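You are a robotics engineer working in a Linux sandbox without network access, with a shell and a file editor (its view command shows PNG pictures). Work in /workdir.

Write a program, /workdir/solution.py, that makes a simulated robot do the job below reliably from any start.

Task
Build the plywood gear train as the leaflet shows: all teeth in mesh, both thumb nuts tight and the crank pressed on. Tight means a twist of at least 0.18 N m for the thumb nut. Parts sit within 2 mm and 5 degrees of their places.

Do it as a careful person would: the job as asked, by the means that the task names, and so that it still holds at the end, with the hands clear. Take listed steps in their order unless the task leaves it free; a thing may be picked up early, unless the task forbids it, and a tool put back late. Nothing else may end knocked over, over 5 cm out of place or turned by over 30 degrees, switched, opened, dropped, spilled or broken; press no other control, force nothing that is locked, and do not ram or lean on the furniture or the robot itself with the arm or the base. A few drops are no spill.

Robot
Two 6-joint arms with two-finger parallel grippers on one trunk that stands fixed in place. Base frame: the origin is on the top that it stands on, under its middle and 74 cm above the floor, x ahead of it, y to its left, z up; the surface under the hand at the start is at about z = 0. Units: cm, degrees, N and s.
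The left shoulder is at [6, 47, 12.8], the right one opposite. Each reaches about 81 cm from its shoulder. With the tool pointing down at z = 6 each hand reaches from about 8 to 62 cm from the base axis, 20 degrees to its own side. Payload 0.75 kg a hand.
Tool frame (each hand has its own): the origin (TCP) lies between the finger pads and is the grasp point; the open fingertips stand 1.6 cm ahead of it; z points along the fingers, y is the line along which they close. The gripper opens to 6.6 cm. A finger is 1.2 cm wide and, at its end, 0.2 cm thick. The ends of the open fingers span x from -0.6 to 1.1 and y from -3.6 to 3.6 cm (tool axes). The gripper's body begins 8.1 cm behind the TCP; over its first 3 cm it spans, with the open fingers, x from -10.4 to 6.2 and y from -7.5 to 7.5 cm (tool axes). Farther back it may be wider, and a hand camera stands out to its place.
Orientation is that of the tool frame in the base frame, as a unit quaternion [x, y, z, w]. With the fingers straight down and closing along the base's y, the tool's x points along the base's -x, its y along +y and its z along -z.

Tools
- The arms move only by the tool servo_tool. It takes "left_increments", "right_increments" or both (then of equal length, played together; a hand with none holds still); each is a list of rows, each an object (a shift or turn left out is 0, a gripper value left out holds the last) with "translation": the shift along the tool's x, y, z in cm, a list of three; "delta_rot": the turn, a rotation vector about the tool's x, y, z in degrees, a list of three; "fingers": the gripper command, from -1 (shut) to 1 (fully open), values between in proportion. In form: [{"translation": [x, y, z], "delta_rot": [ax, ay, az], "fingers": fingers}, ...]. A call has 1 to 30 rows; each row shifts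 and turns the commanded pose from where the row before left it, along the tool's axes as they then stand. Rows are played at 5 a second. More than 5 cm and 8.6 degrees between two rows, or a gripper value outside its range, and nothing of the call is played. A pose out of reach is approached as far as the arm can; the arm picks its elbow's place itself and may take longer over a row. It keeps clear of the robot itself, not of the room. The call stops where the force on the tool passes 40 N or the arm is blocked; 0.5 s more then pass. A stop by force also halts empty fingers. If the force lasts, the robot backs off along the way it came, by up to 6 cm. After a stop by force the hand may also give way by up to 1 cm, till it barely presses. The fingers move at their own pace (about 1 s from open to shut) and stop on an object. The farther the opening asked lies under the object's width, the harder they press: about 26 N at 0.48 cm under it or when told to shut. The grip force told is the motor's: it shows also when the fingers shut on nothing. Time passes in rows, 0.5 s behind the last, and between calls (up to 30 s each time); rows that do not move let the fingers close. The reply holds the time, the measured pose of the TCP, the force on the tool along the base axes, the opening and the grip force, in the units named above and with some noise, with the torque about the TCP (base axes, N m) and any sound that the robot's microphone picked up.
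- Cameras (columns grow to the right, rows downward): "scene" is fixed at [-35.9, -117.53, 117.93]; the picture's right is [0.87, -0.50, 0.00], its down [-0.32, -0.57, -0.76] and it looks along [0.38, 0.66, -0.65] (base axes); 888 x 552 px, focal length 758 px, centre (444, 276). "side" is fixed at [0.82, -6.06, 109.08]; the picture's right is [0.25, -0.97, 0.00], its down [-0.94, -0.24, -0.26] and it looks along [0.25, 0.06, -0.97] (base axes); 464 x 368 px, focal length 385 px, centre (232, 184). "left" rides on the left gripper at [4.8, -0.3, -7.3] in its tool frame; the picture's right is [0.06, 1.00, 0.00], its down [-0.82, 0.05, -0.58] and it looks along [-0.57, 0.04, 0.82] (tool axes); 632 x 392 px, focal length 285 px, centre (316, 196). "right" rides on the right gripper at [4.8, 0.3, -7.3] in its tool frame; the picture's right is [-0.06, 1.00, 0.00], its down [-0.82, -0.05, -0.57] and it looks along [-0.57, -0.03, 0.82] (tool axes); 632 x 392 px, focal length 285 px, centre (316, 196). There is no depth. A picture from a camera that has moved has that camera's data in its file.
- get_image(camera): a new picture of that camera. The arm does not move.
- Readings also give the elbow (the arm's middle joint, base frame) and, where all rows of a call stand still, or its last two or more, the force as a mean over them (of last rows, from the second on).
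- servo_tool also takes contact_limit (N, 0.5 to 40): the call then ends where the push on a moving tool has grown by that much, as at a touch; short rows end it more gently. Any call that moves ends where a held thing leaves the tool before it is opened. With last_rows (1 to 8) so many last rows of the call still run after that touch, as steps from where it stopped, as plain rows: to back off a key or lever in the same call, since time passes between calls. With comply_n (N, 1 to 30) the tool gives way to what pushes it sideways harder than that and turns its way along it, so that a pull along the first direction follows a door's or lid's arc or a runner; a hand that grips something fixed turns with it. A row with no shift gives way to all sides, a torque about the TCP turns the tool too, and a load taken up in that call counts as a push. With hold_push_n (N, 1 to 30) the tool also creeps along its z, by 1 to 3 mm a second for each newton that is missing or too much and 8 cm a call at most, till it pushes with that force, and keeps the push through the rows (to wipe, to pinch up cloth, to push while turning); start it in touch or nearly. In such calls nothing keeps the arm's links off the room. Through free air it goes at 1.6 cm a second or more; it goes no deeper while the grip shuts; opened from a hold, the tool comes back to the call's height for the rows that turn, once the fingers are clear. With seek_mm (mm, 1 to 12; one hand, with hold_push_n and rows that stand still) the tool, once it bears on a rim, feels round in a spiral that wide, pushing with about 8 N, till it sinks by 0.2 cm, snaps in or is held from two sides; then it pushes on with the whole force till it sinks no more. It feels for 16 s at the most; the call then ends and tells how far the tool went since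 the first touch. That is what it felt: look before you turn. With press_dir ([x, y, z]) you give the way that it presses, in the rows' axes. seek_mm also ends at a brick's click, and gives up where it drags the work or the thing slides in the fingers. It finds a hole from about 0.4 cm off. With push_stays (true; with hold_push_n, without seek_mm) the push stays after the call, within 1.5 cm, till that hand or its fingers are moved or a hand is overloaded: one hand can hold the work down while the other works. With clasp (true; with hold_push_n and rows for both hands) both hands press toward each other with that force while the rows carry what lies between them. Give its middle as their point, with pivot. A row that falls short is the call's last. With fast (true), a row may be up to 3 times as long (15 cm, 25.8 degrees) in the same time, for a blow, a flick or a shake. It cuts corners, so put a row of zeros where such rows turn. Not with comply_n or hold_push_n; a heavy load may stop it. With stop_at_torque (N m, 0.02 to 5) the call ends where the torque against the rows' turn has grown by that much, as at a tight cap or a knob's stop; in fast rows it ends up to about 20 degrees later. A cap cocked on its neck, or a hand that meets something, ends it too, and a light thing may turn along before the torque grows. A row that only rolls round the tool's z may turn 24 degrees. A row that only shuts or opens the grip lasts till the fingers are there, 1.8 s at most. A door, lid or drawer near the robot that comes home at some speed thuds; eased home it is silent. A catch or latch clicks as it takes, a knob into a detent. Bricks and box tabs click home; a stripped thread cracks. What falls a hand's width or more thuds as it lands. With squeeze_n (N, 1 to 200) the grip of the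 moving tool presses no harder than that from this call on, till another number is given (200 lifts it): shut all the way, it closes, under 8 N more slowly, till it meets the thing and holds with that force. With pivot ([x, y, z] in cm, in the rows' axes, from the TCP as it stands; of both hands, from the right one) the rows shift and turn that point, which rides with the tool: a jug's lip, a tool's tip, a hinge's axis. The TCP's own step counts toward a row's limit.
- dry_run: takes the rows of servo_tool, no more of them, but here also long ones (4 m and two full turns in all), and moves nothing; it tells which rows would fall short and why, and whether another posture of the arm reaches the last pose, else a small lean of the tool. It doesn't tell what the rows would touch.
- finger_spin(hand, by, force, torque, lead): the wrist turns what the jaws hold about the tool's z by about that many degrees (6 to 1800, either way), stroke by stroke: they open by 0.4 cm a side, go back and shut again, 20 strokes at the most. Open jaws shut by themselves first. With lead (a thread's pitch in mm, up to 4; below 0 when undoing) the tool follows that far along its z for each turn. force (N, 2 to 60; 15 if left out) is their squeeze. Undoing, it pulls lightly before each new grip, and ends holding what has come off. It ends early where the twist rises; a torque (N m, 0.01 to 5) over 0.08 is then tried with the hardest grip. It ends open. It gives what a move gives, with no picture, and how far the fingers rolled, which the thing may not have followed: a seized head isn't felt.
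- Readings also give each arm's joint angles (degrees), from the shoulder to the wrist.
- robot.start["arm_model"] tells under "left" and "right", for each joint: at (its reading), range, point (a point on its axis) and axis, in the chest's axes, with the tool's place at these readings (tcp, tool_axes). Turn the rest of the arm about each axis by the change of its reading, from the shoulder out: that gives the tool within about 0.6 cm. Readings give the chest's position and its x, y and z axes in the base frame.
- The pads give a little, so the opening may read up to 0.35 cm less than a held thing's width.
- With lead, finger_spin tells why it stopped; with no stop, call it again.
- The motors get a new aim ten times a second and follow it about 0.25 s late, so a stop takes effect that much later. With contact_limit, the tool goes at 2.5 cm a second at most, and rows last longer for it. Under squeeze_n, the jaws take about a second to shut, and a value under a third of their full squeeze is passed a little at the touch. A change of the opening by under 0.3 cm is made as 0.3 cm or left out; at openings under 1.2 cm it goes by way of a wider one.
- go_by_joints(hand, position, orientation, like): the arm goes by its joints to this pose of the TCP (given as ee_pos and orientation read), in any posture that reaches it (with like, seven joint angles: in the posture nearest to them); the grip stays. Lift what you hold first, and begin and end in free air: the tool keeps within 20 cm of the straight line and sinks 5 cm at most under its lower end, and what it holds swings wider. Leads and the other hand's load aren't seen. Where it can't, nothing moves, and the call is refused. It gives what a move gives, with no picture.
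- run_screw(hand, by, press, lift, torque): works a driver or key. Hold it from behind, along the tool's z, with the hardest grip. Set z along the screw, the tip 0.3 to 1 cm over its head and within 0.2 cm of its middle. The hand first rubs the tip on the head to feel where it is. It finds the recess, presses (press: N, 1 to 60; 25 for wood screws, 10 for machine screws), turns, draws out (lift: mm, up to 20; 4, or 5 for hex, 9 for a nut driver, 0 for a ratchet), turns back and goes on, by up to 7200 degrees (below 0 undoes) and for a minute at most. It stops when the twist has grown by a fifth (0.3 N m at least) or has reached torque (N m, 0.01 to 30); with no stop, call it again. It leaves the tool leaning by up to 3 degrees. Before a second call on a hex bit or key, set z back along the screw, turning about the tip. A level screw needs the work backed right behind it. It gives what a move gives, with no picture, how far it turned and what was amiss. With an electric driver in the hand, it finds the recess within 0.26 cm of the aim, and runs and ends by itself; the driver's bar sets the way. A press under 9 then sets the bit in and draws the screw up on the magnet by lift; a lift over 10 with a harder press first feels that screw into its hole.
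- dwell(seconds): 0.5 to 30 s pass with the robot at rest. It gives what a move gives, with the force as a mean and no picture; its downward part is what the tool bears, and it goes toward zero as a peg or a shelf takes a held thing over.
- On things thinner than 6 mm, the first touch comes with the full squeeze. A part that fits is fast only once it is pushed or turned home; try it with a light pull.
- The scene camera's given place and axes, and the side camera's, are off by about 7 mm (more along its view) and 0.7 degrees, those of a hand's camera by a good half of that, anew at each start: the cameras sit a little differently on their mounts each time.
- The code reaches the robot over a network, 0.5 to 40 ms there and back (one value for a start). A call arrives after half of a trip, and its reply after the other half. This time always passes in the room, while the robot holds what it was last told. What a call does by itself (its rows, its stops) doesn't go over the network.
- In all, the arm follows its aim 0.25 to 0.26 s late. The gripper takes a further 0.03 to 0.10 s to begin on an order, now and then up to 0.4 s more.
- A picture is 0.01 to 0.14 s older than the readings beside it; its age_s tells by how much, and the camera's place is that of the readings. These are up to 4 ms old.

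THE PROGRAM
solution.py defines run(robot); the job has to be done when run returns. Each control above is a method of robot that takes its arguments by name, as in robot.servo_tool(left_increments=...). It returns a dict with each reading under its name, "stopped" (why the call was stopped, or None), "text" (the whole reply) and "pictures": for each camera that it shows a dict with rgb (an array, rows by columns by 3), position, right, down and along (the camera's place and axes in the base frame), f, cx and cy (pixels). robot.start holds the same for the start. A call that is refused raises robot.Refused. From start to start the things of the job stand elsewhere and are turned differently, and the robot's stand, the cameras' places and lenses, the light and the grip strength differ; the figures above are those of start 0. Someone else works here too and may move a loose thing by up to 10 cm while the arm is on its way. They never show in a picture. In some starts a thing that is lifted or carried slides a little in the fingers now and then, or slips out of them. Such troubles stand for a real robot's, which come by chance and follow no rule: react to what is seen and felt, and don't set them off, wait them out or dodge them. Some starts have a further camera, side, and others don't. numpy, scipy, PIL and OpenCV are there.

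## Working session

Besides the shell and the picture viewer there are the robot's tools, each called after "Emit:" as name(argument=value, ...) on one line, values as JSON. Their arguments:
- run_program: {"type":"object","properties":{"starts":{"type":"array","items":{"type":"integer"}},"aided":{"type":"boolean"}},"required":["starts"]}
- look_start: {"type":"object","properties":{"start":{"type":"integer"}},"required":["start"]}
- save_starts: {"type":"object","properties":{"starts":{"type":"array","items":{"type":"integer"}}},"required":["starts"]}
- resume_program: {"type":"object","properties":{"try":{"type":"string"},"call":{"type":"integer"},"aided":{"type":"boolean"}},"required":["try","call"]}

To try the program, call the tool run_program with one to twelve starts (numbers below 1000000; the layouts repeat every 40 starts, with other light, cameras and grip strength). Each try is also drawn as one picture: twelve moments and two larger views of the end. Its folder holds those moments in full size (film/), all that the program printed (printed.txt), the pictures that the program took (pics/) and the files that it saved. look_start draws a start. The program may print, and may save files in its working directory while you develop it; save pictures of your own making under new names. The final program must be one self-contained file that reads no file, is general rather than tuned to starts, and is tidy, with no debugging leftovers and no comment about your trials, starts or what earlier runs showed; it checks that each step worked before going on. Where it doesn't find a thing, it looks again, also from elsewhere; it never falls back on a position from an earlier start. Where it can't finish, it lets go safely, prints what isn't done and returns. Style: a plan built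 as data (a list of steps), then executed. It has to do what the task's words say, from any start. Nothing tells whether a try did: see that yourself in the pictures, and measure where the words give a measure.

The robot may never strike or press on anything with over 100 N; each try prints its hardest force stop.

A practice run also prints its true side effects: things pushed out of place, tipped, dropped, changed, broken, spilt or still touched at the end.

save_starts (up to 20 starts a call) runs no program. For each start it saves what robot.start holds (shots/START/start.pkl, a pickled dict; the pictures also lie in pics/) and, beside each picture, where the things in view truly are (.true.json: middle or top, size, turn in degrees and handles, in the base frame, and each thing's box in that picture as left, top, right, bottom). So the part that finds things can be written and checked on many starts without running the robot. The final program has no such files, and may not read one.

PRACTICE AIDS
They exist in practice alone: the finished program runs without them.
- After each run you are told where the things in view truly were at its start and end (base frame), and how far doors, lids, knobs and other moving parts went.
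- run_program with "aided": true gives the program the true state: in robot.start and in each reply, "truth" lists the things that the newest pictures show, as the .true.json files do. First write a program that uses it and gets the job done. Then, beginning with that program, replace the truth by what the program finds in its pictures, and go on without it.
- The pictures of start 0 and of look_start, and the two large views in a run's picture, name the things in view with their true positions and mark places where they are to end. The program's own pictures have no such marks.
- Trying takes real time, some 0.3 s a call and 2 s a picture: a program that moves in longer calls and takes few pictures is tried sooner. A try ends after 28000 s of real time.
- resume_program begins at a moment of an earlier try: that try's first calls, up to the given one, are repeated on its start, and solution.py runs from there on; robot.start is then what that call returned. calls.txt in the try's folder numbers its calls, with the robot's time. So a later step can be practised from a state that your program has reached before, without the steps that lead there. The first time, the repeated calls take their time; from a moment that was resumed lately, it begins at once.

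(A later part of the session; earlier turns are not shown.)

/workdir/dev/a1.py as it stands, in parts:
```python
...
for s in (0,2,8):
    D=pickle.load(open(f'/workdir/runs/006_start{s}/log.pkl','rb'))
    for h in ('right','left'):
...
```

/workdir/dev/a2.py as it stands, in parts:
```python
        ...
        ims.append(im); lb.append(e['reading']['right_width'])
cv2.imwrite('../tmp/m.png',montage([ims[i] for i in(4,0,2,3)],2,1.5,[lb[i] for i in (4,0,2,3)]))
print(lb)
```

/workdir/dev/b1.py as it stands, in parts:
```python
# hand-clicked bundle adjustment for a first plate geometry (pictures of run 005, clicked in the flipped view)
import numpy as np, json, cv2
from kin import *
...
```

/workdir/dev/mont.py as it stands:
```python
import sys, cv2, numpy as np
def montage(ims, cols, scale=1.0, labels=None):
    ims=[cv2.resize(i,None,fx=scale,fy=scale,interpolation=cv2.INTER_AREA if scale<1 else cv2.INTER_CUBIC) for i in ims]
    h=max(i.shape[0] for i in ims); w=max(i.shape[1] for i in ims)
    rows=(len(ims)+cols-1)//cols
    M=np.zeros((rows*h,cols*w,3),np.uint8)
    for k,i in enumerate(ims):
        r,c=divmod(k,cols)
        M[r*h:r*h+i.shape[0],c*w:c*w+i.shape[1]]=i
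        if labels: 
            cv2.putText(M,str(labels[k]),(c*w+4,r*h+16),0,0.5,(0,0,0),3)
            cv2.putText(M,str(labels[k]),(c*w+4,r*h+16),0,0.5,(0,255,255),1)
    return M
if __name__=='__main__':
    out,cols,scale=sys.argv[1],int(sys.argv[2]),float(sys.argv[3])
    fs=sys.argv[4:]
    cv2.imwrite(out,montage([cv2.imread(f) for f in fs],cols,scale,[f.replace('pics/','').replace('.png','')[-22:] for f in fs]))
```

View /workdir/tmp/m.png

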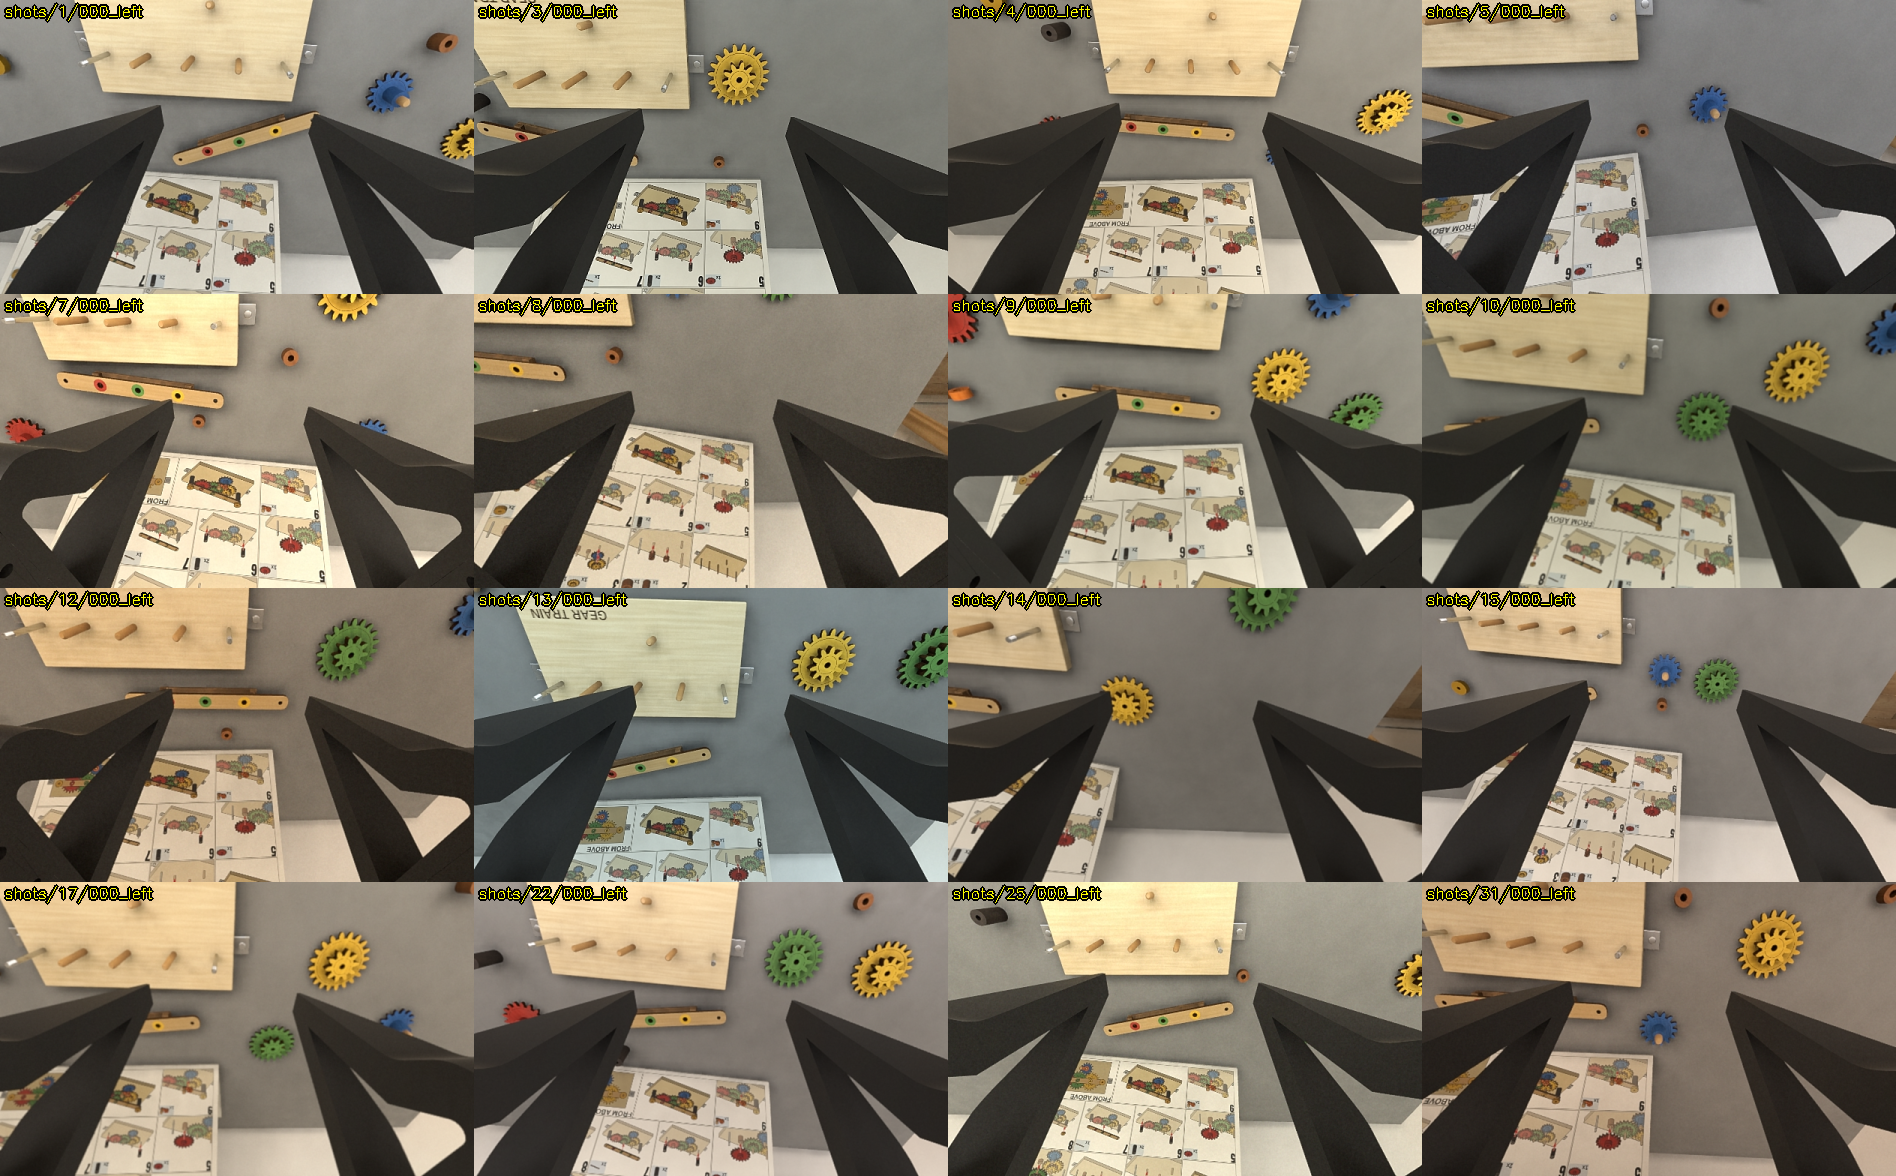

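```bash
cd /workdir/dev; cat > a4.py <<'E'
import pickle,json,numpy as np,cv2
np.set_printoptions(precision=2,suppress=True,linewidth=200)
def table(im):
    a=cv2.blur(im,(3,3))[:200:2,::2].reshape(-1,3)+1
    c=np.c_[np.log(a[:,0]/a[:,1]),np.log(a[:,2]/a[:,1])]
    k=(np.abs(c[:,0]-c[:,1])<0.36)&(a[:,1]>70)&(a.max(1)<235)
    return np.median(a[k],axis=0)
def show(n,h,d):
    im=cv2.imread(f'/workdir/runs/005_start0/pics/{n:03d}_{h}.png')[:,:,::-1].astype(np.float32); t=table(im); im=im[::-1,::-1]
    for k,(x,y) in d.items():
        c=im[y-1:y+2,x-1:x+2].mean((0,1))/t
        hsv=cv2.cvtColor(c[None,None].astype(np.float32),cv2.COLOR_RGB2HSV)[0,0]
        print(f'{k:12s}',c,'hsv',hsv,t)
show(46,'right',dict(plate=(200,330),peg=(287,300),peg2=(108,290),pegtop=(102,275),stud=(378,372),thread=(383,345),studtop=(387,329),nut=(615,258),finger=(100,170),fingerside=(150,228),bridge=(310,160)))
show(50,'right',dict(plate=(400,200),plateside=(380,287),peg=(377,115),stud=(264,60),pillartop=(305,332),pillarside=(195,385),pillarhole=(305,347),yellow=(70,250),spacer=(170,90),bridgeside=(370,50)))
show(29,'right',dict(nuttop=(340,305),nutside=(340,332),nuthole=(341,292),plateside=(100,260)))
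show(24,'right',dict(hubside=(305,290),hubface=(295,325),hole=(310,318),armside=(350,288),armface=(345,303),knob=(385,325)))
show(54,'right',dict(red=(270,340),hub=(305,352),pillar=(300,70),pillar2=(364,70)))
show(65,'left',dict(bluetop=(295,345),bluehub=(325,325),shaft=(325,285),shafttop=(325,271)))
show(60,'left',dict(green=(255,320),greenside=(310,350)))
show(71,'left',dict(spacertop=(318,297),spacerside=(318,320),spacerhole=(319,294)))
show(82,'left',dict(yellow=(255,320),yellowp=(340,285),side=(300,345)))
E
python3 a4.py
```

```text
plate        [1.88 1.82 1.56] hsv [49.95  0.17  1.88] [125.44 118.67 108.  ]
peg          [1.24 0.97 0.63] hsv [33.42  0.49  1.24] [125.44 118.67 108.  ]
peg2         [1.3  1.04 0.71] hsv [33.92  0.45  1.3 ] [125.44 118.67 108.  ]
pegtop       [1.56 1.3  0.95] hsv [34.68  0.39  1.56] [125.44 118.67 108.  ]
stud         [1.19 1.12 0.92] hsv [43.24  0.23  1.19] [125.44 118.67 108.  ]
thread       [1.88 2.03 2.21] hsv [213.19   0.15   2.21] [125.44 118.67 108.  ]
studtop      [1.01 0.99 0.97] hsv [37.79  0.03  1.01] [125.44 118.67 108.  ]
nut          [1.3  1.02 0.39] hsv [41.92  0.7   1.3 ] [125.44 118.67 108.  ]
finger       [0.3  0.28 0.27] hsv [20.72  0.11  0.3 ] [125.44 118.67 108.  ]
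fingerside   [0.56 0.52 0.43] hsv [39.39  0.23  0.56] [125.44 118.67 108.  ]
bridge       [1.54 1.31 0.94] hsv [36.74  0.39  1.54] [125.44 118.67 108.  ]
plate        [1.55 1.41 1.15] hsv [39.09  0.26  1.55] [112.89 107.44  98.33]
plateside    [1.65 1.54 1.28] hsv [42.16  0.22  1.65] [112.89 107.44  98.33]
peg          [1.13 0.86 0.56] hsv [31.6   0.5   1.13] [112.89 107.44  98.33]
stud         [1.19 1.11 0.94] hsv [42.11  0.21  1.19] [112.89 107.44  98.33]
pillartop    [0.49 0.45 0.43] hsv [22.29  0.12  0.49] [112.89 107.44  98.33]
pillarside   [0.28 0.25 0.24] hsv [18.72  0.15  0.28] [112.89 107.44  98.33]
pillarhole   [0.01 0.01 0.01] hsv [333.82   0.42   0.01] [112.89 107.44  98.33]
yellow       [1.62 1.35 0.58] hsv [44.49  0.64  1.62] [112.89 107.44  98.33]
spacer       [0.41 0.24 0.13] hsv [24.48  0.69  0.41] [112.89 107.44  98.33]
bridgeside   [0.59 0.45 0.29] hsv [32.2   0.51  0.59] [112.89 107.44  98.33]
nuttop       [1.39 1.07 0.31] hsv [42.52  0.77  1.39] [108.44 102.44  93.11]
nutside      [0.74 0.56 0.14] hsv [42.21  0.8   0.74] [108.44 102.44  93.11]
nuthole      [0.2  0.11 0.01] hsv [33.08  0.96  0.2 ] [108.44 102.44  93.11]
plateside    [0.89 0.8  0.61] hsv [41.76  0.31  0.89] [108.44 102.44  93.11]
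hubside      [1.53 0.86 0.37] hsv [25.68  0.76  1.53] [124.44 118.33 108.11]
hubface      [0.89 0.49 0.23] hsv [23.42  0.74  0.89] [124.44 118.33 108.11]
hole         [0.62 0.31 0.12] hsv [23.19  0.81  0.62] [124.44 118.33 108.11]
armside      [0.73 0.46 0.26] hsv [26.11  0.64  0.73] [124.44 118.33 108.11]
armface      [0.63 0.33 0.12] hsv [25.3   0.81  0.63] [124.44 118.33 108.11]
knob         [1.5  1.27 0.95] hsv [34.38  0.37  1.5 ] [124.44 118.33 108.11]
red          [1.35 0.54 0.47] hsv [4.55 0.65 1.35] [124.   118.67 109.11]
hub          [1.38 0.51 0.45] hsv [4.49 0.68 1.38] [124.   118.67 109.11]
pillar       [0.27 0.25 0.21] hsv [35.43  0.22  0.27] [124.   118.67 109.11]
pillar2      [0.27 0.23 0.21] hsv [19.24  0.23  0.27] [124.   118.67 109.11]
bluetop      [0.33 0.56 0.92] hsv [216.14   0.65   0.92] [147.78 140.11 130.89]
bluehub      [0.29 0.51 0.87] hsv [216.58   0.67   0.87] [147.78 140.11 130.89]
shaft        [1.2  0.96 0.65] hsv [33.83  0.46  1.2 ] [147.78 140.11 130.89]
shafttop     [1.31 1.07 0.74] hsv [34.11  0.43  1.31] [147.78 140.11 130.89]
green        [0.58 0.84 0.46] hsv [100.76   0.46   0.84] [129.89 122.67 112.22]
greenside    [0.33 0.22 0.12] hsv [29.39  0.64  0.33] [129.89 122.67 112.22]
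spacertop    [0.27 0.16 0.07] hsv [26.51  0.75  0.27] [145.67 137.78 127.78]
spacerside   [0.71 0.45 0.27] hsv [24.85  0.63  0.71] [145.67 137.78 127.78]
spacerhole   [0.33 0.2  0.1 ] hsv [25.67  0.7   0.33] [145.67 137.78 127.78]
yellow       [1.24 0.99 0.36] hsv [43.46  0.71  1.24] [148.33 140.   130.33]
yellowp      [1.5  1.22 0.38] hsv [44.73  0.75  1.5 ] [148.33 140.   130.33]
side         [0.48 0.34 0.12] hsv [35.84  0.76  0.48] [148.33 140.   130.33]
```

```bash
cd /workdir/dev; cat > geo.py <<'E'
import cv2
import numpy as np

cv2.setNumThreads(1)

# ---------------------------------------------------------------- geometry

X, Y, Z = np.eye(3)


def rot(vector):
    """Rotation matrix of a rotation vector in radians."""
    return cv2.Rodrigues(np.asarray(vector, float))[0]


def rotvec(matrix):
    """Rotation vector of a rotation matrix, in radians."""
    return Rotation.from_matrix(matrix).as_rotvec()


def turn(axis, degrees):
    return rot(np.asarray(axis) * np.radians(degrees))


def frame(place=(0, 0, 0), axes=None):
    pose = np.eye(4)
    pose[:3, 3] = place
    if axes is not None:
        pose[:3, :3] = axes
    return pose


def inv(pose):
    return frame(-pose[:3, :3].T @ pose[:3, 3], pose[:3, :3].T)


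def carry(pose, points):
    return np.asarray(points, float) @ pose[:3, :3].T + pose[:3, 3]


def unit(vectors):
    vectors = np.asarray(vectors, float)
    return vectors / (np.linalg.norm(vectors, axis=-1, keepdims=True) + 1e-12)


def wrap(angle, period=360.0):
    return (angle + period / 2) % period - period / 2


def heading(vector):
    return np.degrees(np.arctan2(vector[1], vector[0]))


def radial(angles):
    return np.stack([np.cos(angles), np.sin(angles), np.zeros_like(angles)], -1)


def difference(pose, other):
    """Shift and rotation vector that lead from other to pose."""
    return np.r_[pose[:3, 3] - other[:3, 3], rotvec(pose[:3, :3] @ other[:3, :3].T)]


def nudged(pose, step):
    return frame(pose[:3, 3] + step[:3], rot(step[3:6]) @ pose[:3, :3])
E
sed -i 's/^import numpy as np$/import numpy as np\nfrom scipy.spatial.transform import Rotation/' geo.py
cat > vis.py <<'E'
from geo import *

# ---------------------------------------------------------------- shapes

# Ranges of hue (degrees), saturation and value, with the table top as white and value 1.
COLOURS = {
    "plate": ((36, 75), (0.11, 0.36), (0.65, 9)),
    "wood": ((28, 40), (0.36, 0.60), (0.55, 9)),
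    "bridge": ((30, 46), (0.28, 0.52), (0.95, 9)),
    "burnt": ((15, 38), (0.42, 1.1), (0.08, 0.80)),
    "brown": ((15, 30), (0.48, 0.72), (0.30, 1.6)),
    "orange": ((17, 31), (0.68, 1.1), (0.45, 9)),
    "yellow": ((38, 58), (0.52, 1.1), (0.40, 9)),
    "green": ((75, 135), (0.28, 1.1), (0.25, 9)),
    "blue": ((195, 235), (0.35, 1.1), (0.25, 9)),
    "red": ((-12, 12), (0.45, 1.1), (0.35, 9)),
    "black": ((-999, 999), (-1, 0.40), (-1, 0.52)),
}
# Edges that are told by contrast alone: the inner side is the brighter one, or either is.
BRIGHTER, EITHER = "brighter", "either"
KINDS = list(COLOURS) + [BRIGHTER, EITHER]


def likeness(hsv, colour):
    """How well white-balanced HSV values suit a colour, from 0 to 1."""
    hue = np.where(hsv[..., 0] > 300, hsv[..., 0] - 360, hsv[..., 0])
    result = 1.0
    for values, (low, high), soft in zip((hue, hsv[..., 1], hsv[..., 2]), COLOURS[colour], (6, 0.1, 0.2)):
        result = result * np.clip(np.minimum(values - low, high - values) / soft + 0.7, 0, 1)
    return result


class Lathe:
    """A convex turned solid; its profile lists (radius, height) from the bottom up."""

    def __init__(self, profile, colour, bore=0.0, top=None, pose=None):
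        self.profile, self.colour, self.bore, self.top = np.array(profile, float), colour, bore, top
        self.pose = np.eye(4) if pose is None else pose
        self.radius = self.profile[:, 0].max()
        self.span = self.profile[0, 1], self.profile[-1, 1]

    def edges(self, eye):
        """Yields points, tangents, outward directions and the kind of each edge seen from eye."""
        rise = np.diff(self.profile, axis=0)
        normals = np.vstack([[0, -1], unit(np.c_[rise[:, 1], -rise[:, 0]]), [0, 1]])
        for i, (radius, height) in enumerate(self.profile):
            out = radial(np.linspace(0, 2 * np.pi, int(16 + 24 * radius), endpoint=False))
            points, along = radius * out + height * Z, np.cross(Z, out)
            below, above = (n[0] * out + n[1] * Z for n in normals[i:i + 2])
            sees_below, sees_above = (np.sum(n * (eye - points), 1) > 0 for n in (below, above))
            rim = sees_below != sees_above
            yield points[rim], along[rim], (below + above)[rim], self.colour
            if self.top and i == len(rise):
                crease = sees_below & sees_above
                yield points[crease], along[crease], out[crease], self.top
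        distance, bearing = np.hypot(*eye[:2]) + 1e-9, np.arctan2(eye[1], eye[0])
        for (radius, height), (wider, higher), (n_out, n_up) in zip(self.profile, rise, normals[1:]):
            cosine = (radius - n_up * (eye[2] - height) / n_out) / distance
            if abs(cosine) < 1:
                count = max(1, int(higher / 0.16))
                share = ((np.arange(count) + 0.5) / count)[:, None]
                for out in radial(bearing + np.arccos(cosine) * np.array([-1, 1])):
                    along = np.tile(wider * out + higher * Z, (count, 1))
                    yield radius * out + height * Z + share * along, along, np.tile(out, (count, 1)), self.colour
        if self.bore and not self.span[0] < eye[2] < self.span[1]:
            yield bore_edge((0, 0, self.span[int(eye[2] > self.span[1])]), self.bore)

    def hides(self, points, eye, margin):
        start, stop = slab(points[:, 2], eye[2], self.span[0] + 0.03, self.span[1] - 0.03)
        ray = (eye - points)[:, :2]
        nearest = np.clip(-np.sum(points[:, :2] * ray, 1) / (np.sum(ray * ray, 1) + 1e-9), start, stop)
        gap = np.linalg.norm(points[:, :2] + nearest[:, None] * ray, axis=1)
        return (start < stop) & (gap < self.radius + margin)


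class Prism:
    """A flat solid; its outline runs anticlockwise and its bores are (x, y, radius)."""

    def __init__(self, outline, span, colour, side, bores=(), spacing=0.25, crease=None, rounding=0.0):
        outline = np.c_[np.array(outline, float), np.zeros(len(outline))]
        self.span, self.colour, self.side, self.bores = span, colour, side, bores
        self.crease, self.rounding, self.pose = crease, rounding, np.eye(4)
        self.box = np.array([outline.min(0), outline.max(0)])
        self.radius = np.linalg.norm(outline, axis=1).max()
        self.round = np.ptp(self.box[:, 0]) > 0.9 * np.ptp(self.box[:, 1]) > 0.8 * np.ptp(self.box[:, 0])
        points, along = [], []
        for a, b in zip(outline, np.roll(outline, -1, axis=0)):
            count = max(1, int(np.linalg.norm(b - a) / spacing))
            points += [a + (b - a) * (k + 0.5) / count for k in range(count)]
            along += [unit(b - a)] * count
        self.points, self.along = np.array(points), np.array(along)
        self.out = np.cross(self.along, Z)

    def edges(self, eye):
        if self.span[0] < eye[2] < self.span[1]:
            return
        up = Z if eye[2] > self.span[1] else -Z
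        near, far = self.span[::-1] if eye[2] > self.span[1] else self.span
        front = np.sum(self.out * (eye - self.points), 1) > 0
        for chosen, height, face, kind in ((~front, near, up, self.colour), (front, far, -up, self.side)):
            points, along, out = self.points[chosen] + height * Z, self.along[chosen], self.out[chosen]
            if self.rounding and kind == self.colour:
                normal = unit(np.cross(along, eye - points))
                normal *= np.sign(np.sum(normal * (out + face), 1))[:, None]
                points = points + self.rounding * (normal - out - face)
            if kind:
                yield points, along, out + face, kind
        if self.crease:
            yield self.points[front] + near * Z, self.along[front], self.out[front], self.crease
        for x, y, radius in self.bores:
            yield bore_edge((x, y, near), radius)

    def hides(self, points, eye, margin):
        if self.round:
            return Lathe.hides(self, points, eye, margin)
        start, stop = slab(points[:, 2], eye[2], self.span[0] + 0.03, self.span[1] - 0.03)
        for k in (0, 1):
            first, last = slab(points[:, k], eye[k], self.box[0, k] - margin, self.box[1, k] + margin)
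            start, stop = np.maximum(start, first), np.minimum(stop, last)
        return start < stop


def slab(values, target, low, high):
    """The stretch of the lines from values to target that lies between low and high."""
    ends = (np.array([[low], [high]]) - values) / (target - values + 1e-9)
    return np.maximum(ends.min(0), 0.0), np.minimum(ends.max(0), 1.0)


def bore_edge(middle, radius):
    out = radial(np.linspace(0, 2 * np.pi, 28, endpoint=False))
    return middle + radius * out, np.cross(Z, out), -out, BRIGHTER


# ---------------------------------------------------------------- pictures

class View:
    """A white-balanced picture. Its pose places the camera in the frame that the fits use."""

    def __init__(self, picture, white, pose):
        self.rgb = cv2.GaussianBlur(picture["rgb"].astype(np.float32), (0, 0), 0.6) / np.float32(white)
        self.f, self.centre = picture["f"], np.array([picture["cx"], picture["cy"]]) - 0.5
        self.pose = pose
        self.clear = np.zeros(self.rgb.shape[:2], np.uint8)
        self.clear[2:-2, 2:-2] = 1

    def pixels(self, points):
        local = carry(inv(self.pose), points)
        return self.centre + self.f * local[..., :2] / np.maximum(local[..., 2:], 0.2)

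    def rays(self, pixels):
        flat = (np.asarray(pixels, float) - self.centre) / self.f
        return np.concatenate([flat, np.ones_like(flat[..., :1])], -1) @ self.pose[:3, :3].T

    def on_level(self, pixels, height):
        rays, eye = self.rays(pixels), self.pose[:3, 3]
        return eye + rays * (height - eye[2]) / np.minimum(rays[..., 2:], -0.05)

    def shows(self, pixels):
        spots = np.clip(np.round(pixels).astype(int), 0, np.array(self.clear.shape[::-1]) - 1)
        return self.clear[spots[..., 1], spots[..., 0]] > 0

    def colours(self, pixels):
        pixels = np.float32(pixels)
        return cv2.remap(self.rgb, pixels[..., 0], pixels[..., 1], cv2.INTER_LINEAR, borderMode=cv2.BORDER_REPLICATE)

    def edge_strength(self, pixels, normals, kinds, reach):
        """Along each normal: how much each offset looks like an edge of its kind, and where that edge is."""
        offsets = np.arange(-reach - 3, reach + 4)
        spots = pixels[:, None] + offsets[None, :, None] * normals[:, None]
        rgb = self.colours(spots)
        hsv, light = cv2.cvtColor(rgb, cv2.COLOR_RGB2HSV), rgb.mean(2)
        slope = np.linalg.norm(rgb[:, 2:] - rgb[:, :-2], axis=2)
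        before, peak, after = slope[:, 1:-3], slope[:, 2:-2], slope[:, 3:-1]
        inner, outer = slice(1, -5), slice(5, -1)
        suits = np.ones_like(peak)
        for index in np.unique(kinds):
            rows, kind = kinds == index, KINDS[index]
            if kind in COLOURS:
                like = likeness(hsv[rows], kind)
                inside = np.maximum(like[:, inner], like[:, :-6])
                suits[rows] = inside * (1 - 0.75 * np.minimum(like[:, outer], like[:, 6:]))
            elif kind == BRIGHTER:
                suits[rows] = np.clip(4 * (light[rows, inner] / (light[rows, outer] + 0.02) - 1.03), 0, 1)
        contrast = peak / (light[:, 3:-3] + 0.25)
        clear = self.shows(spots)
        strength = suits * contrast / (contrast + 0.15) * (contrast > 0.04) * (clear[:, inner] & clear[:, outer])
        strength *= (peak >= before) & (peak > after) & (peak >= 0.8 * np.maximum(slope[:, :-4], slope[:, 4:]))
        shift = np.clip(0.5 * (after - before) / (2 * peak - before - after + 1e-6), -0.5, 0.5)
        return strength, offsets[3:-3] + shift


def placed(body, pose):
    return [(solid, pose @ solid.pose) for solid in body]


def outline_samples(view, solids, blockers=()):
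    """The visible edge points of placed solids, their outward normals and kinds, and whose they are."""
    eye, chunks = view.pose[:3, 3], []
    for owner, (solid, pose) in enumerate(solids):
        for points, along, out, kind in solid.edges(carry(inv(pose), eye)):
            tags = np.tile([KINDS.index(kind), owner], (len(points), 1))
            chunks.append(np.c_[carry(pose, points), along @ pose[:3, :3].T, out @ pose[:3, :3].T, tags])
    table = np.vstack(chunks + [np.zeros((0, 11))])
    table = table[view.shows(view.pixels(table[:, :3]))]
    for owner, (solid, pose) in enumerate([*solids, *blockers]):
        back = inv(pose)
        starts = table[:, :3] + 0.12 * unit(eye - table[:, :3])
        margin = 0.05 if owner < len(solids) else 0.15
        table = table[~solid.hides(carry(back, starts), carry(back, eye), margin) | (table[:, 10] == owner)]
    normals = unit(np.cross(table[:, 3:6], table[:, :3] - eye))
    normals *= np.sign(np.sum(normals * table[:, 6:9], 1))[:, None]
    return table[:, :3], normals, table[:, 9].astype(int), table[:, 10].astype(int)


class Fit:
    """Fits the pose of a model to the edges in a view.

    The model is a list of (body, pose in the model, spins): a body that spins may turn about its own z.
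    slack is how far the guess may be off: three shifts in cm and three turns in degrees."""

    def __init__(self, view, model, guess, slack, reaches=(12, 6, 3), blockers=()):
        self.view, self.model, self.pose, self.blockers = view, model, guess, blockers
        self.spins = np.zeros(len(model))
        self.support, self.count, self.covariance = 0.0, 0, np.eye(6)
        slack = np.r_[slack[:3], np.radians(slack[3:]), [np.radians(4) if m[2] else 1e-5 for m in model]]
        for reach in reaches:
            self.improve(guess, slack, reach)

    def body_poses(self):
        return [self.pose @ pose @ frame(axes=rot(Z * spin)) for (_, pose, _), spin in zip(self.model, self.spins)]

    def improve(self, guess, slack, reach):
        view, poses = self.view, self.body_poses()
        solids = [item for (body, _, _), pose in zip(self.model, poses) for item in placed(body, pose)]
        bodies = np.array([k for k, (body, _, _) in enumerate(self.model) for _ in body])
        points, normals, kinds, owners = outline_samples(view, solids, self.blockers)
        self.support, self.count = 0.0, 0
        if len(points) < 8:
            return
        owners, rows = bodies[owners], np.arange(len(points))
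        across = (normals @ view.pose[:3, :3])[:, :2]
        scale = view.f / carry(inv(view.pose), points)[:, 2] / np.linalg.norm(across, axis=1)
        pixels, across = view.pixels(points), unit(across)
        strength, offsets = view.edge_strength(pixels, across, kinds, reach)
        jacobian = np.zeros((len(points), len(slack)))
        jacobian[:, :3], jacobian[:, 3:6] = normals, np.cross(points - self.pose[:3, 3], normals)
        axes = np.array(poses)[owners]
        jacobian[rows, 6 + owners] = np.sum(np.cross(axes[:, :3, 2], points - axes[:, :3, 3]) * normals, 1)
        jacobian *= scale[:, None]
        drift, step = np.r_[difference(self.pose, guess), self.spins], np.zeros(len(slack))
        for width in np.geomspace(0.7 * reach, max(0.18 * reach, 0.6), 6):
            misses = offsets - (jacobian @ step)[:, None]
            votes = strength * np.exp(-0.5 * (misses / width) ** 2)
            best = votes.argmax(1)
            weighted = jacobian.T * votes[rows, best] / max(width, 1.0) ** 2
            information = weighted @ jacobian + np.diag(slack ** -2.0)
            step = np.linalg.solve(information, weighted @ offsets[rows, best] - drift / slack ** 2)
        self.pose, self.spins = nudged(self.pose, step), self.spins + step[6:]
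        self.covariance = np.linalg.inv(information)[:6, :6]
        self.misses = offsets[rows, best] - jacobian @ step
        self.hits = (strength[rows, best] > 0.12) & (np.abs(self.misses) < 1.2)
        self.owners, self.count, self.support = owners, int(self.hits.sum()), float(self.hits.mean())
        self.debug = pixels + across * (jacobian @ step)[:, None], across, points, kinds

    def doubt(self, point):
        """Standard deviation in cm of a point given in the model's frame."""
        lever = np.c_[np.eye(3), np.cross(np.eye(3), self.pose[:3, :3] @ point).T]
        return float(np.sqrt(np.trace(lever @ self.covariance @ lever.T)))
E
cat > dbg.py <<'E'
from vis import *
from mont import montage
import pickle
np.set_printoptions(precision=2,suppress=True,linewidth=200)
def campose(p): 
    return frame(p['position'],Rotation.from_matrix(np.array([p['right'],p['down'],p['along']]).T).as_matrix())
def toolpose(r,h): return frame(r[h+'_ee_pos'],Rotation.from_quat(r[h+'_orientation']).as_matrix())
def draw(view,fits,s=2,gamma=0.8,crop=None):
    im=(np.clip(view.rgb[:,:,::-1]*0.48,0,1)**gamma*255).astype(np.uint8)
    im[view.clear==0]=im[view.clear==0]//2+np.uint8([50,0,0])
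    im=cv2.resize(im,None,fx=s,fy=s,interpolation=cv2.INTER_CUBIC)
    for f in fits:
        if not hasattr(f,'debug'): continue
        for p,h in zip(f.debug[0],f.hits):
            cv2.circle(im,tuple(np.round(((p+.5)*s-.5)*8).astype(int)),8,(0,255,0) if h else (255,0,255),-1,cv2.LINE_AA,3)
    if crop is not None:
        x,y,w,h=crop; x=int(np.clip(x-w/2,0,632-w));y=int(np.clip(y-h/2,0,392-h)); im=im[int(y*s):int((y+h)*s),int(x*s):int((x+w)*s)]
    return im
def white0(rgb):
    a=cv2.blur(rgb.astype(np.float32),(3,3))[:200:2,::2].reshape(-1,3)+1
    c=np.c_[np.log(a[:,0]/a[:,1]),np.log(a[:,2]/a[:,1])]
    k=(np.abs(c[:,0]-c[:,1])<0.36)&(a[:,1]>70)&(a.max(1)<235)
    return np.median(a[k],axis=0)
E
cat > fing.py <<'E'
# finger edge model + camera mounts from the open/shut pictures
from dbg import *
from scipy.optimize import least_squares
data=[]  # (group, hand, width, view(pose= nominal camera in tool frame))
nom={}
for s in range(40):
    st=pickle.load(open(f'/workdir/shots/{s}/start.pkl','rb'))
    for h in('left','right'):
        p=st['pictures'][h]; M=inv(toolpose(st,h))@campose(p); nom.setdefault(h,[]).append(M)
for h in nom:
    a=np.array(nom[h]); print(h,a.mean(0).round(4),a.std(0).max())
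E
python3 fing.py
```

```text
left [[ 0.06 -0.82 -0.57  4.78]
 [ 1.    0.05  0.03 -0.29]
 [ 0.   -0.57  0.82 -7.3 ]
 [ 0.    0.    0.    1.  ]] 0.06205099669957504
right [[-0.06 -0.82 -0.57  4.77]
 [ 1.   -0.05 -0.03  0.28]
 [ 0.   -0.57  0.82 -7.27]
 [ 0.    0.    0.    1.  ]] 0.04648347965695686
```

```bash
cd /workdir/dev; cat > fing.py <<'E'
from dbg import *
from scipy.optimize import least_squares
data=[];groups={}
def add(g,h,r,p):
    data.append([groups.setdefault((g,h),len(groups)),h,r[h+'_width'],View(p,white0(p['rgb']),inv(toolpose(r,h))@campose(p))])
for s in (0,2,8):
    D=pickle.load(open(f'/workdir/runs/006_start{s}/log.pkl','rb'))
    for e in D['log']:
        if e['tag']=='fingers': add(s,e['hand'],e['reading'],e['pic'])
for s in range(1,40):
    if s in (2,8): continue
    st=pickle.load(open(f'/workdir/shots/{s}/start.pkl','rb'))
    for h in('left','right'): add(s,h,st,st['pictures'][h])
NOM={h:np.mean([d[3].pose for d in data if d[1]==h],0) for h in('left','right')}
for h in NOM: NOM[h][:3,:3]=Rotation.from_matrix(NOM[h][:3,:3]).as_matrix()
def lines(g,w):
    xa,ya,za,xb,yb,xe,ye,xc,yc,yi=g
    out=[]
    for sg in(1,-1):
        f=lambda x,y,z:np.array([x,sg*(w/2+y),z])
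        segs=[(f(xa,ya,za),f(xc,yc,-2),np.linspace(.05,.75,12),np.array([1,sg,1.])),(f(xb,yb,za),f(xe,ye,-3),np.linspace(.03,.9,16),np.array([0,-sg,0.])),(f(xa,yi,za),f(xb,yb,za),np.linspace(.15,.85,6),np.array([0,-sg,0.]))]
        for a,b,t,o in segs:
            out.append(np.c_[a+(b-a)*t[:,None],np.tile(b-a,(len(t),1)),np.tile(o,(len(t),1))])
    return np.vstack(out)
g=np.array([.6,.2,1.6,-.6,0,-3.4,0.1,1.7,2.6,0]); M=np.zeros((len(groups),6))
def cam(h,m): return nudged(NOM[h],np.r_[m[:3],np.radians(m[3:])])
for reach in (22,14,8,4,3):
    meas=[]
    for k,h,w,v in data:
        v.pose=cam(h,M[k]); L=lines(g,w); P=L[:,:3]
        N=unit(np.cross(L[:,3:6],P-v.pose[:3,3])); N*=np.sign(np.sum(N*L[:,6:],1))[:,None]
        ac=unit((N@v.pose[:3,:3])[:,:2]); px=v.pixels(P)
        S,O=v.edge_strength(px,ac,np.full(len(P),KINDS.index('black')),reach)
        b=S.argmax(1); i=np.arange(len(P))
        meas.append((px+ac*O[i,b][:,None],ac,(S[i,b]>0.2)*(w>1)))
    def res1(g,m,d,me):
        k,h,w,v=d; v.pose=cam(h,m); return np.sum((v.pixels(lines(g,w)[:,:3])-me[0])*me[1],1)*me[2]
    for it in range(4):
        n=len(g)+M.size; H=np.zeros((n,n)); b=np.zeros(n); allr=[]
        for d,me in zip(data,meas):
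            k=d[0]; r=res1(g,M[k],d,me); x=np.r_[g,M[k]]; J=np.array([(res1((x+1e-4*e)[:10],(x+1e-4*e)[10:],d,me)-r)/1e-4 for e in np.eye(16)]).T
            W=1/(1+(r/(reach/8))**2); ix=np.r_[np.arange(10),10+6*k+np.arange(6)]
            H[np.ix_(ix,ix)]+=J.T*W@J; b[ix]-=J.T*W@r; allr+=list(r[me[2]>0])
        pr=np.r_[np.full(10,1e-3),np.tile([1/.25**2]*3+[1/.25**2]*3,len(M))]
        dx=np.linalg.solve(H+np.diag(pr),b-pr*np.r_[np.zeros(10),M.ravel()]); g=g+dx[:10]; M=M+dx[10:].reshape(-1,6)
    print(reach,g.round(3),np.median(np.abs(allr)),M.mean(0),M.std(0))
print(M[:6]); print(np.abs(M).max(0))
ims=[]
for k,h,w,v in [data[i] for i in (0,2,4,31)]:
    v.pose=cam(h,M[k]); im=draw(v,[],1.5)
    for p in v.pixels(lines(g,w)[:,:3]): cv2.circle(im,tuple(np.round((p+.5)*1.5).astype(int)),1,(0,255,0),-1)
    ims.append(im)
cv2.imwrite('../tmp/m.png',montage(ims,2))
pickle.dump((g,M,groups,NOM),open('fing.pkl','wb'))
E
python3 fing.py
```

```text
22 [ 0.75  0.53  1.64 -0.28  0.06 -1.66  0.53  1.47  1.5  -0.1 ] 0.3746851422370415 [-0.   -0.    0.12 -0.03  0.01  0.05] [0.36 0.21 0.33 0.22 0.19 0.52]
14 [ 0.76  0.3   1.64 -0.19 -0.02 -1.89  0.46  1.53  1.67 -0.01] 0.12409127258757668 [-0.   -0.    0.01 -0.04  0.    0.02] [0.31 0.24 0.41 0.15 0.09 0.21]
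8 [ 0.77  0.22  1.62 -0.2  -0.01 -1.87  0.45  1.52  1.72 -0.  ] 0.09918772799641398 [ 0.   -0.    0.   -0.03  0.    0.01] [0.32 0.23 0.39 0.15 0.07 0.17]
4 [ 0.77  0.22  1.62 -0.2  -0.01 -1.86  0.45  1.52  1.73 -0.  ] 0.08476789253939553 [ 0.   -0.   -0.   -0.03 -0.    0.  ] [0.32 0.23 0.39 0.14 0.07 0.16]
3 [ 0.77  0.22  1.62 -0.2  -0.01 -1.86  0.45  1.52  1.73 -0.  ] 0.08490080884508013 [ 0.   -0.   -0.   -0.03 -0.    0.01] [0.32 0.23 0.39 0.13 0.06 0.16]
[[-0.01  0.02 -0.1  -0.13  0.09  0.27]
 [-0.41  0.35  0.25 -0.14  0.11 -0.1 ]
 [-0.31  0.01  0.12 -0.18 -0.01 -0.12]
 [-0.16 -0.11  0.29 -0.09 -0.1  -0.19]
 [ 0.19 -0.01 -0.1   0.05 -0.04 -0.06]
 [-0.11  0.22 -0.14 -0.42 -0.05 -0.09]]
[0.73 0.64 1.08 0.42 0.17 0.37]
```

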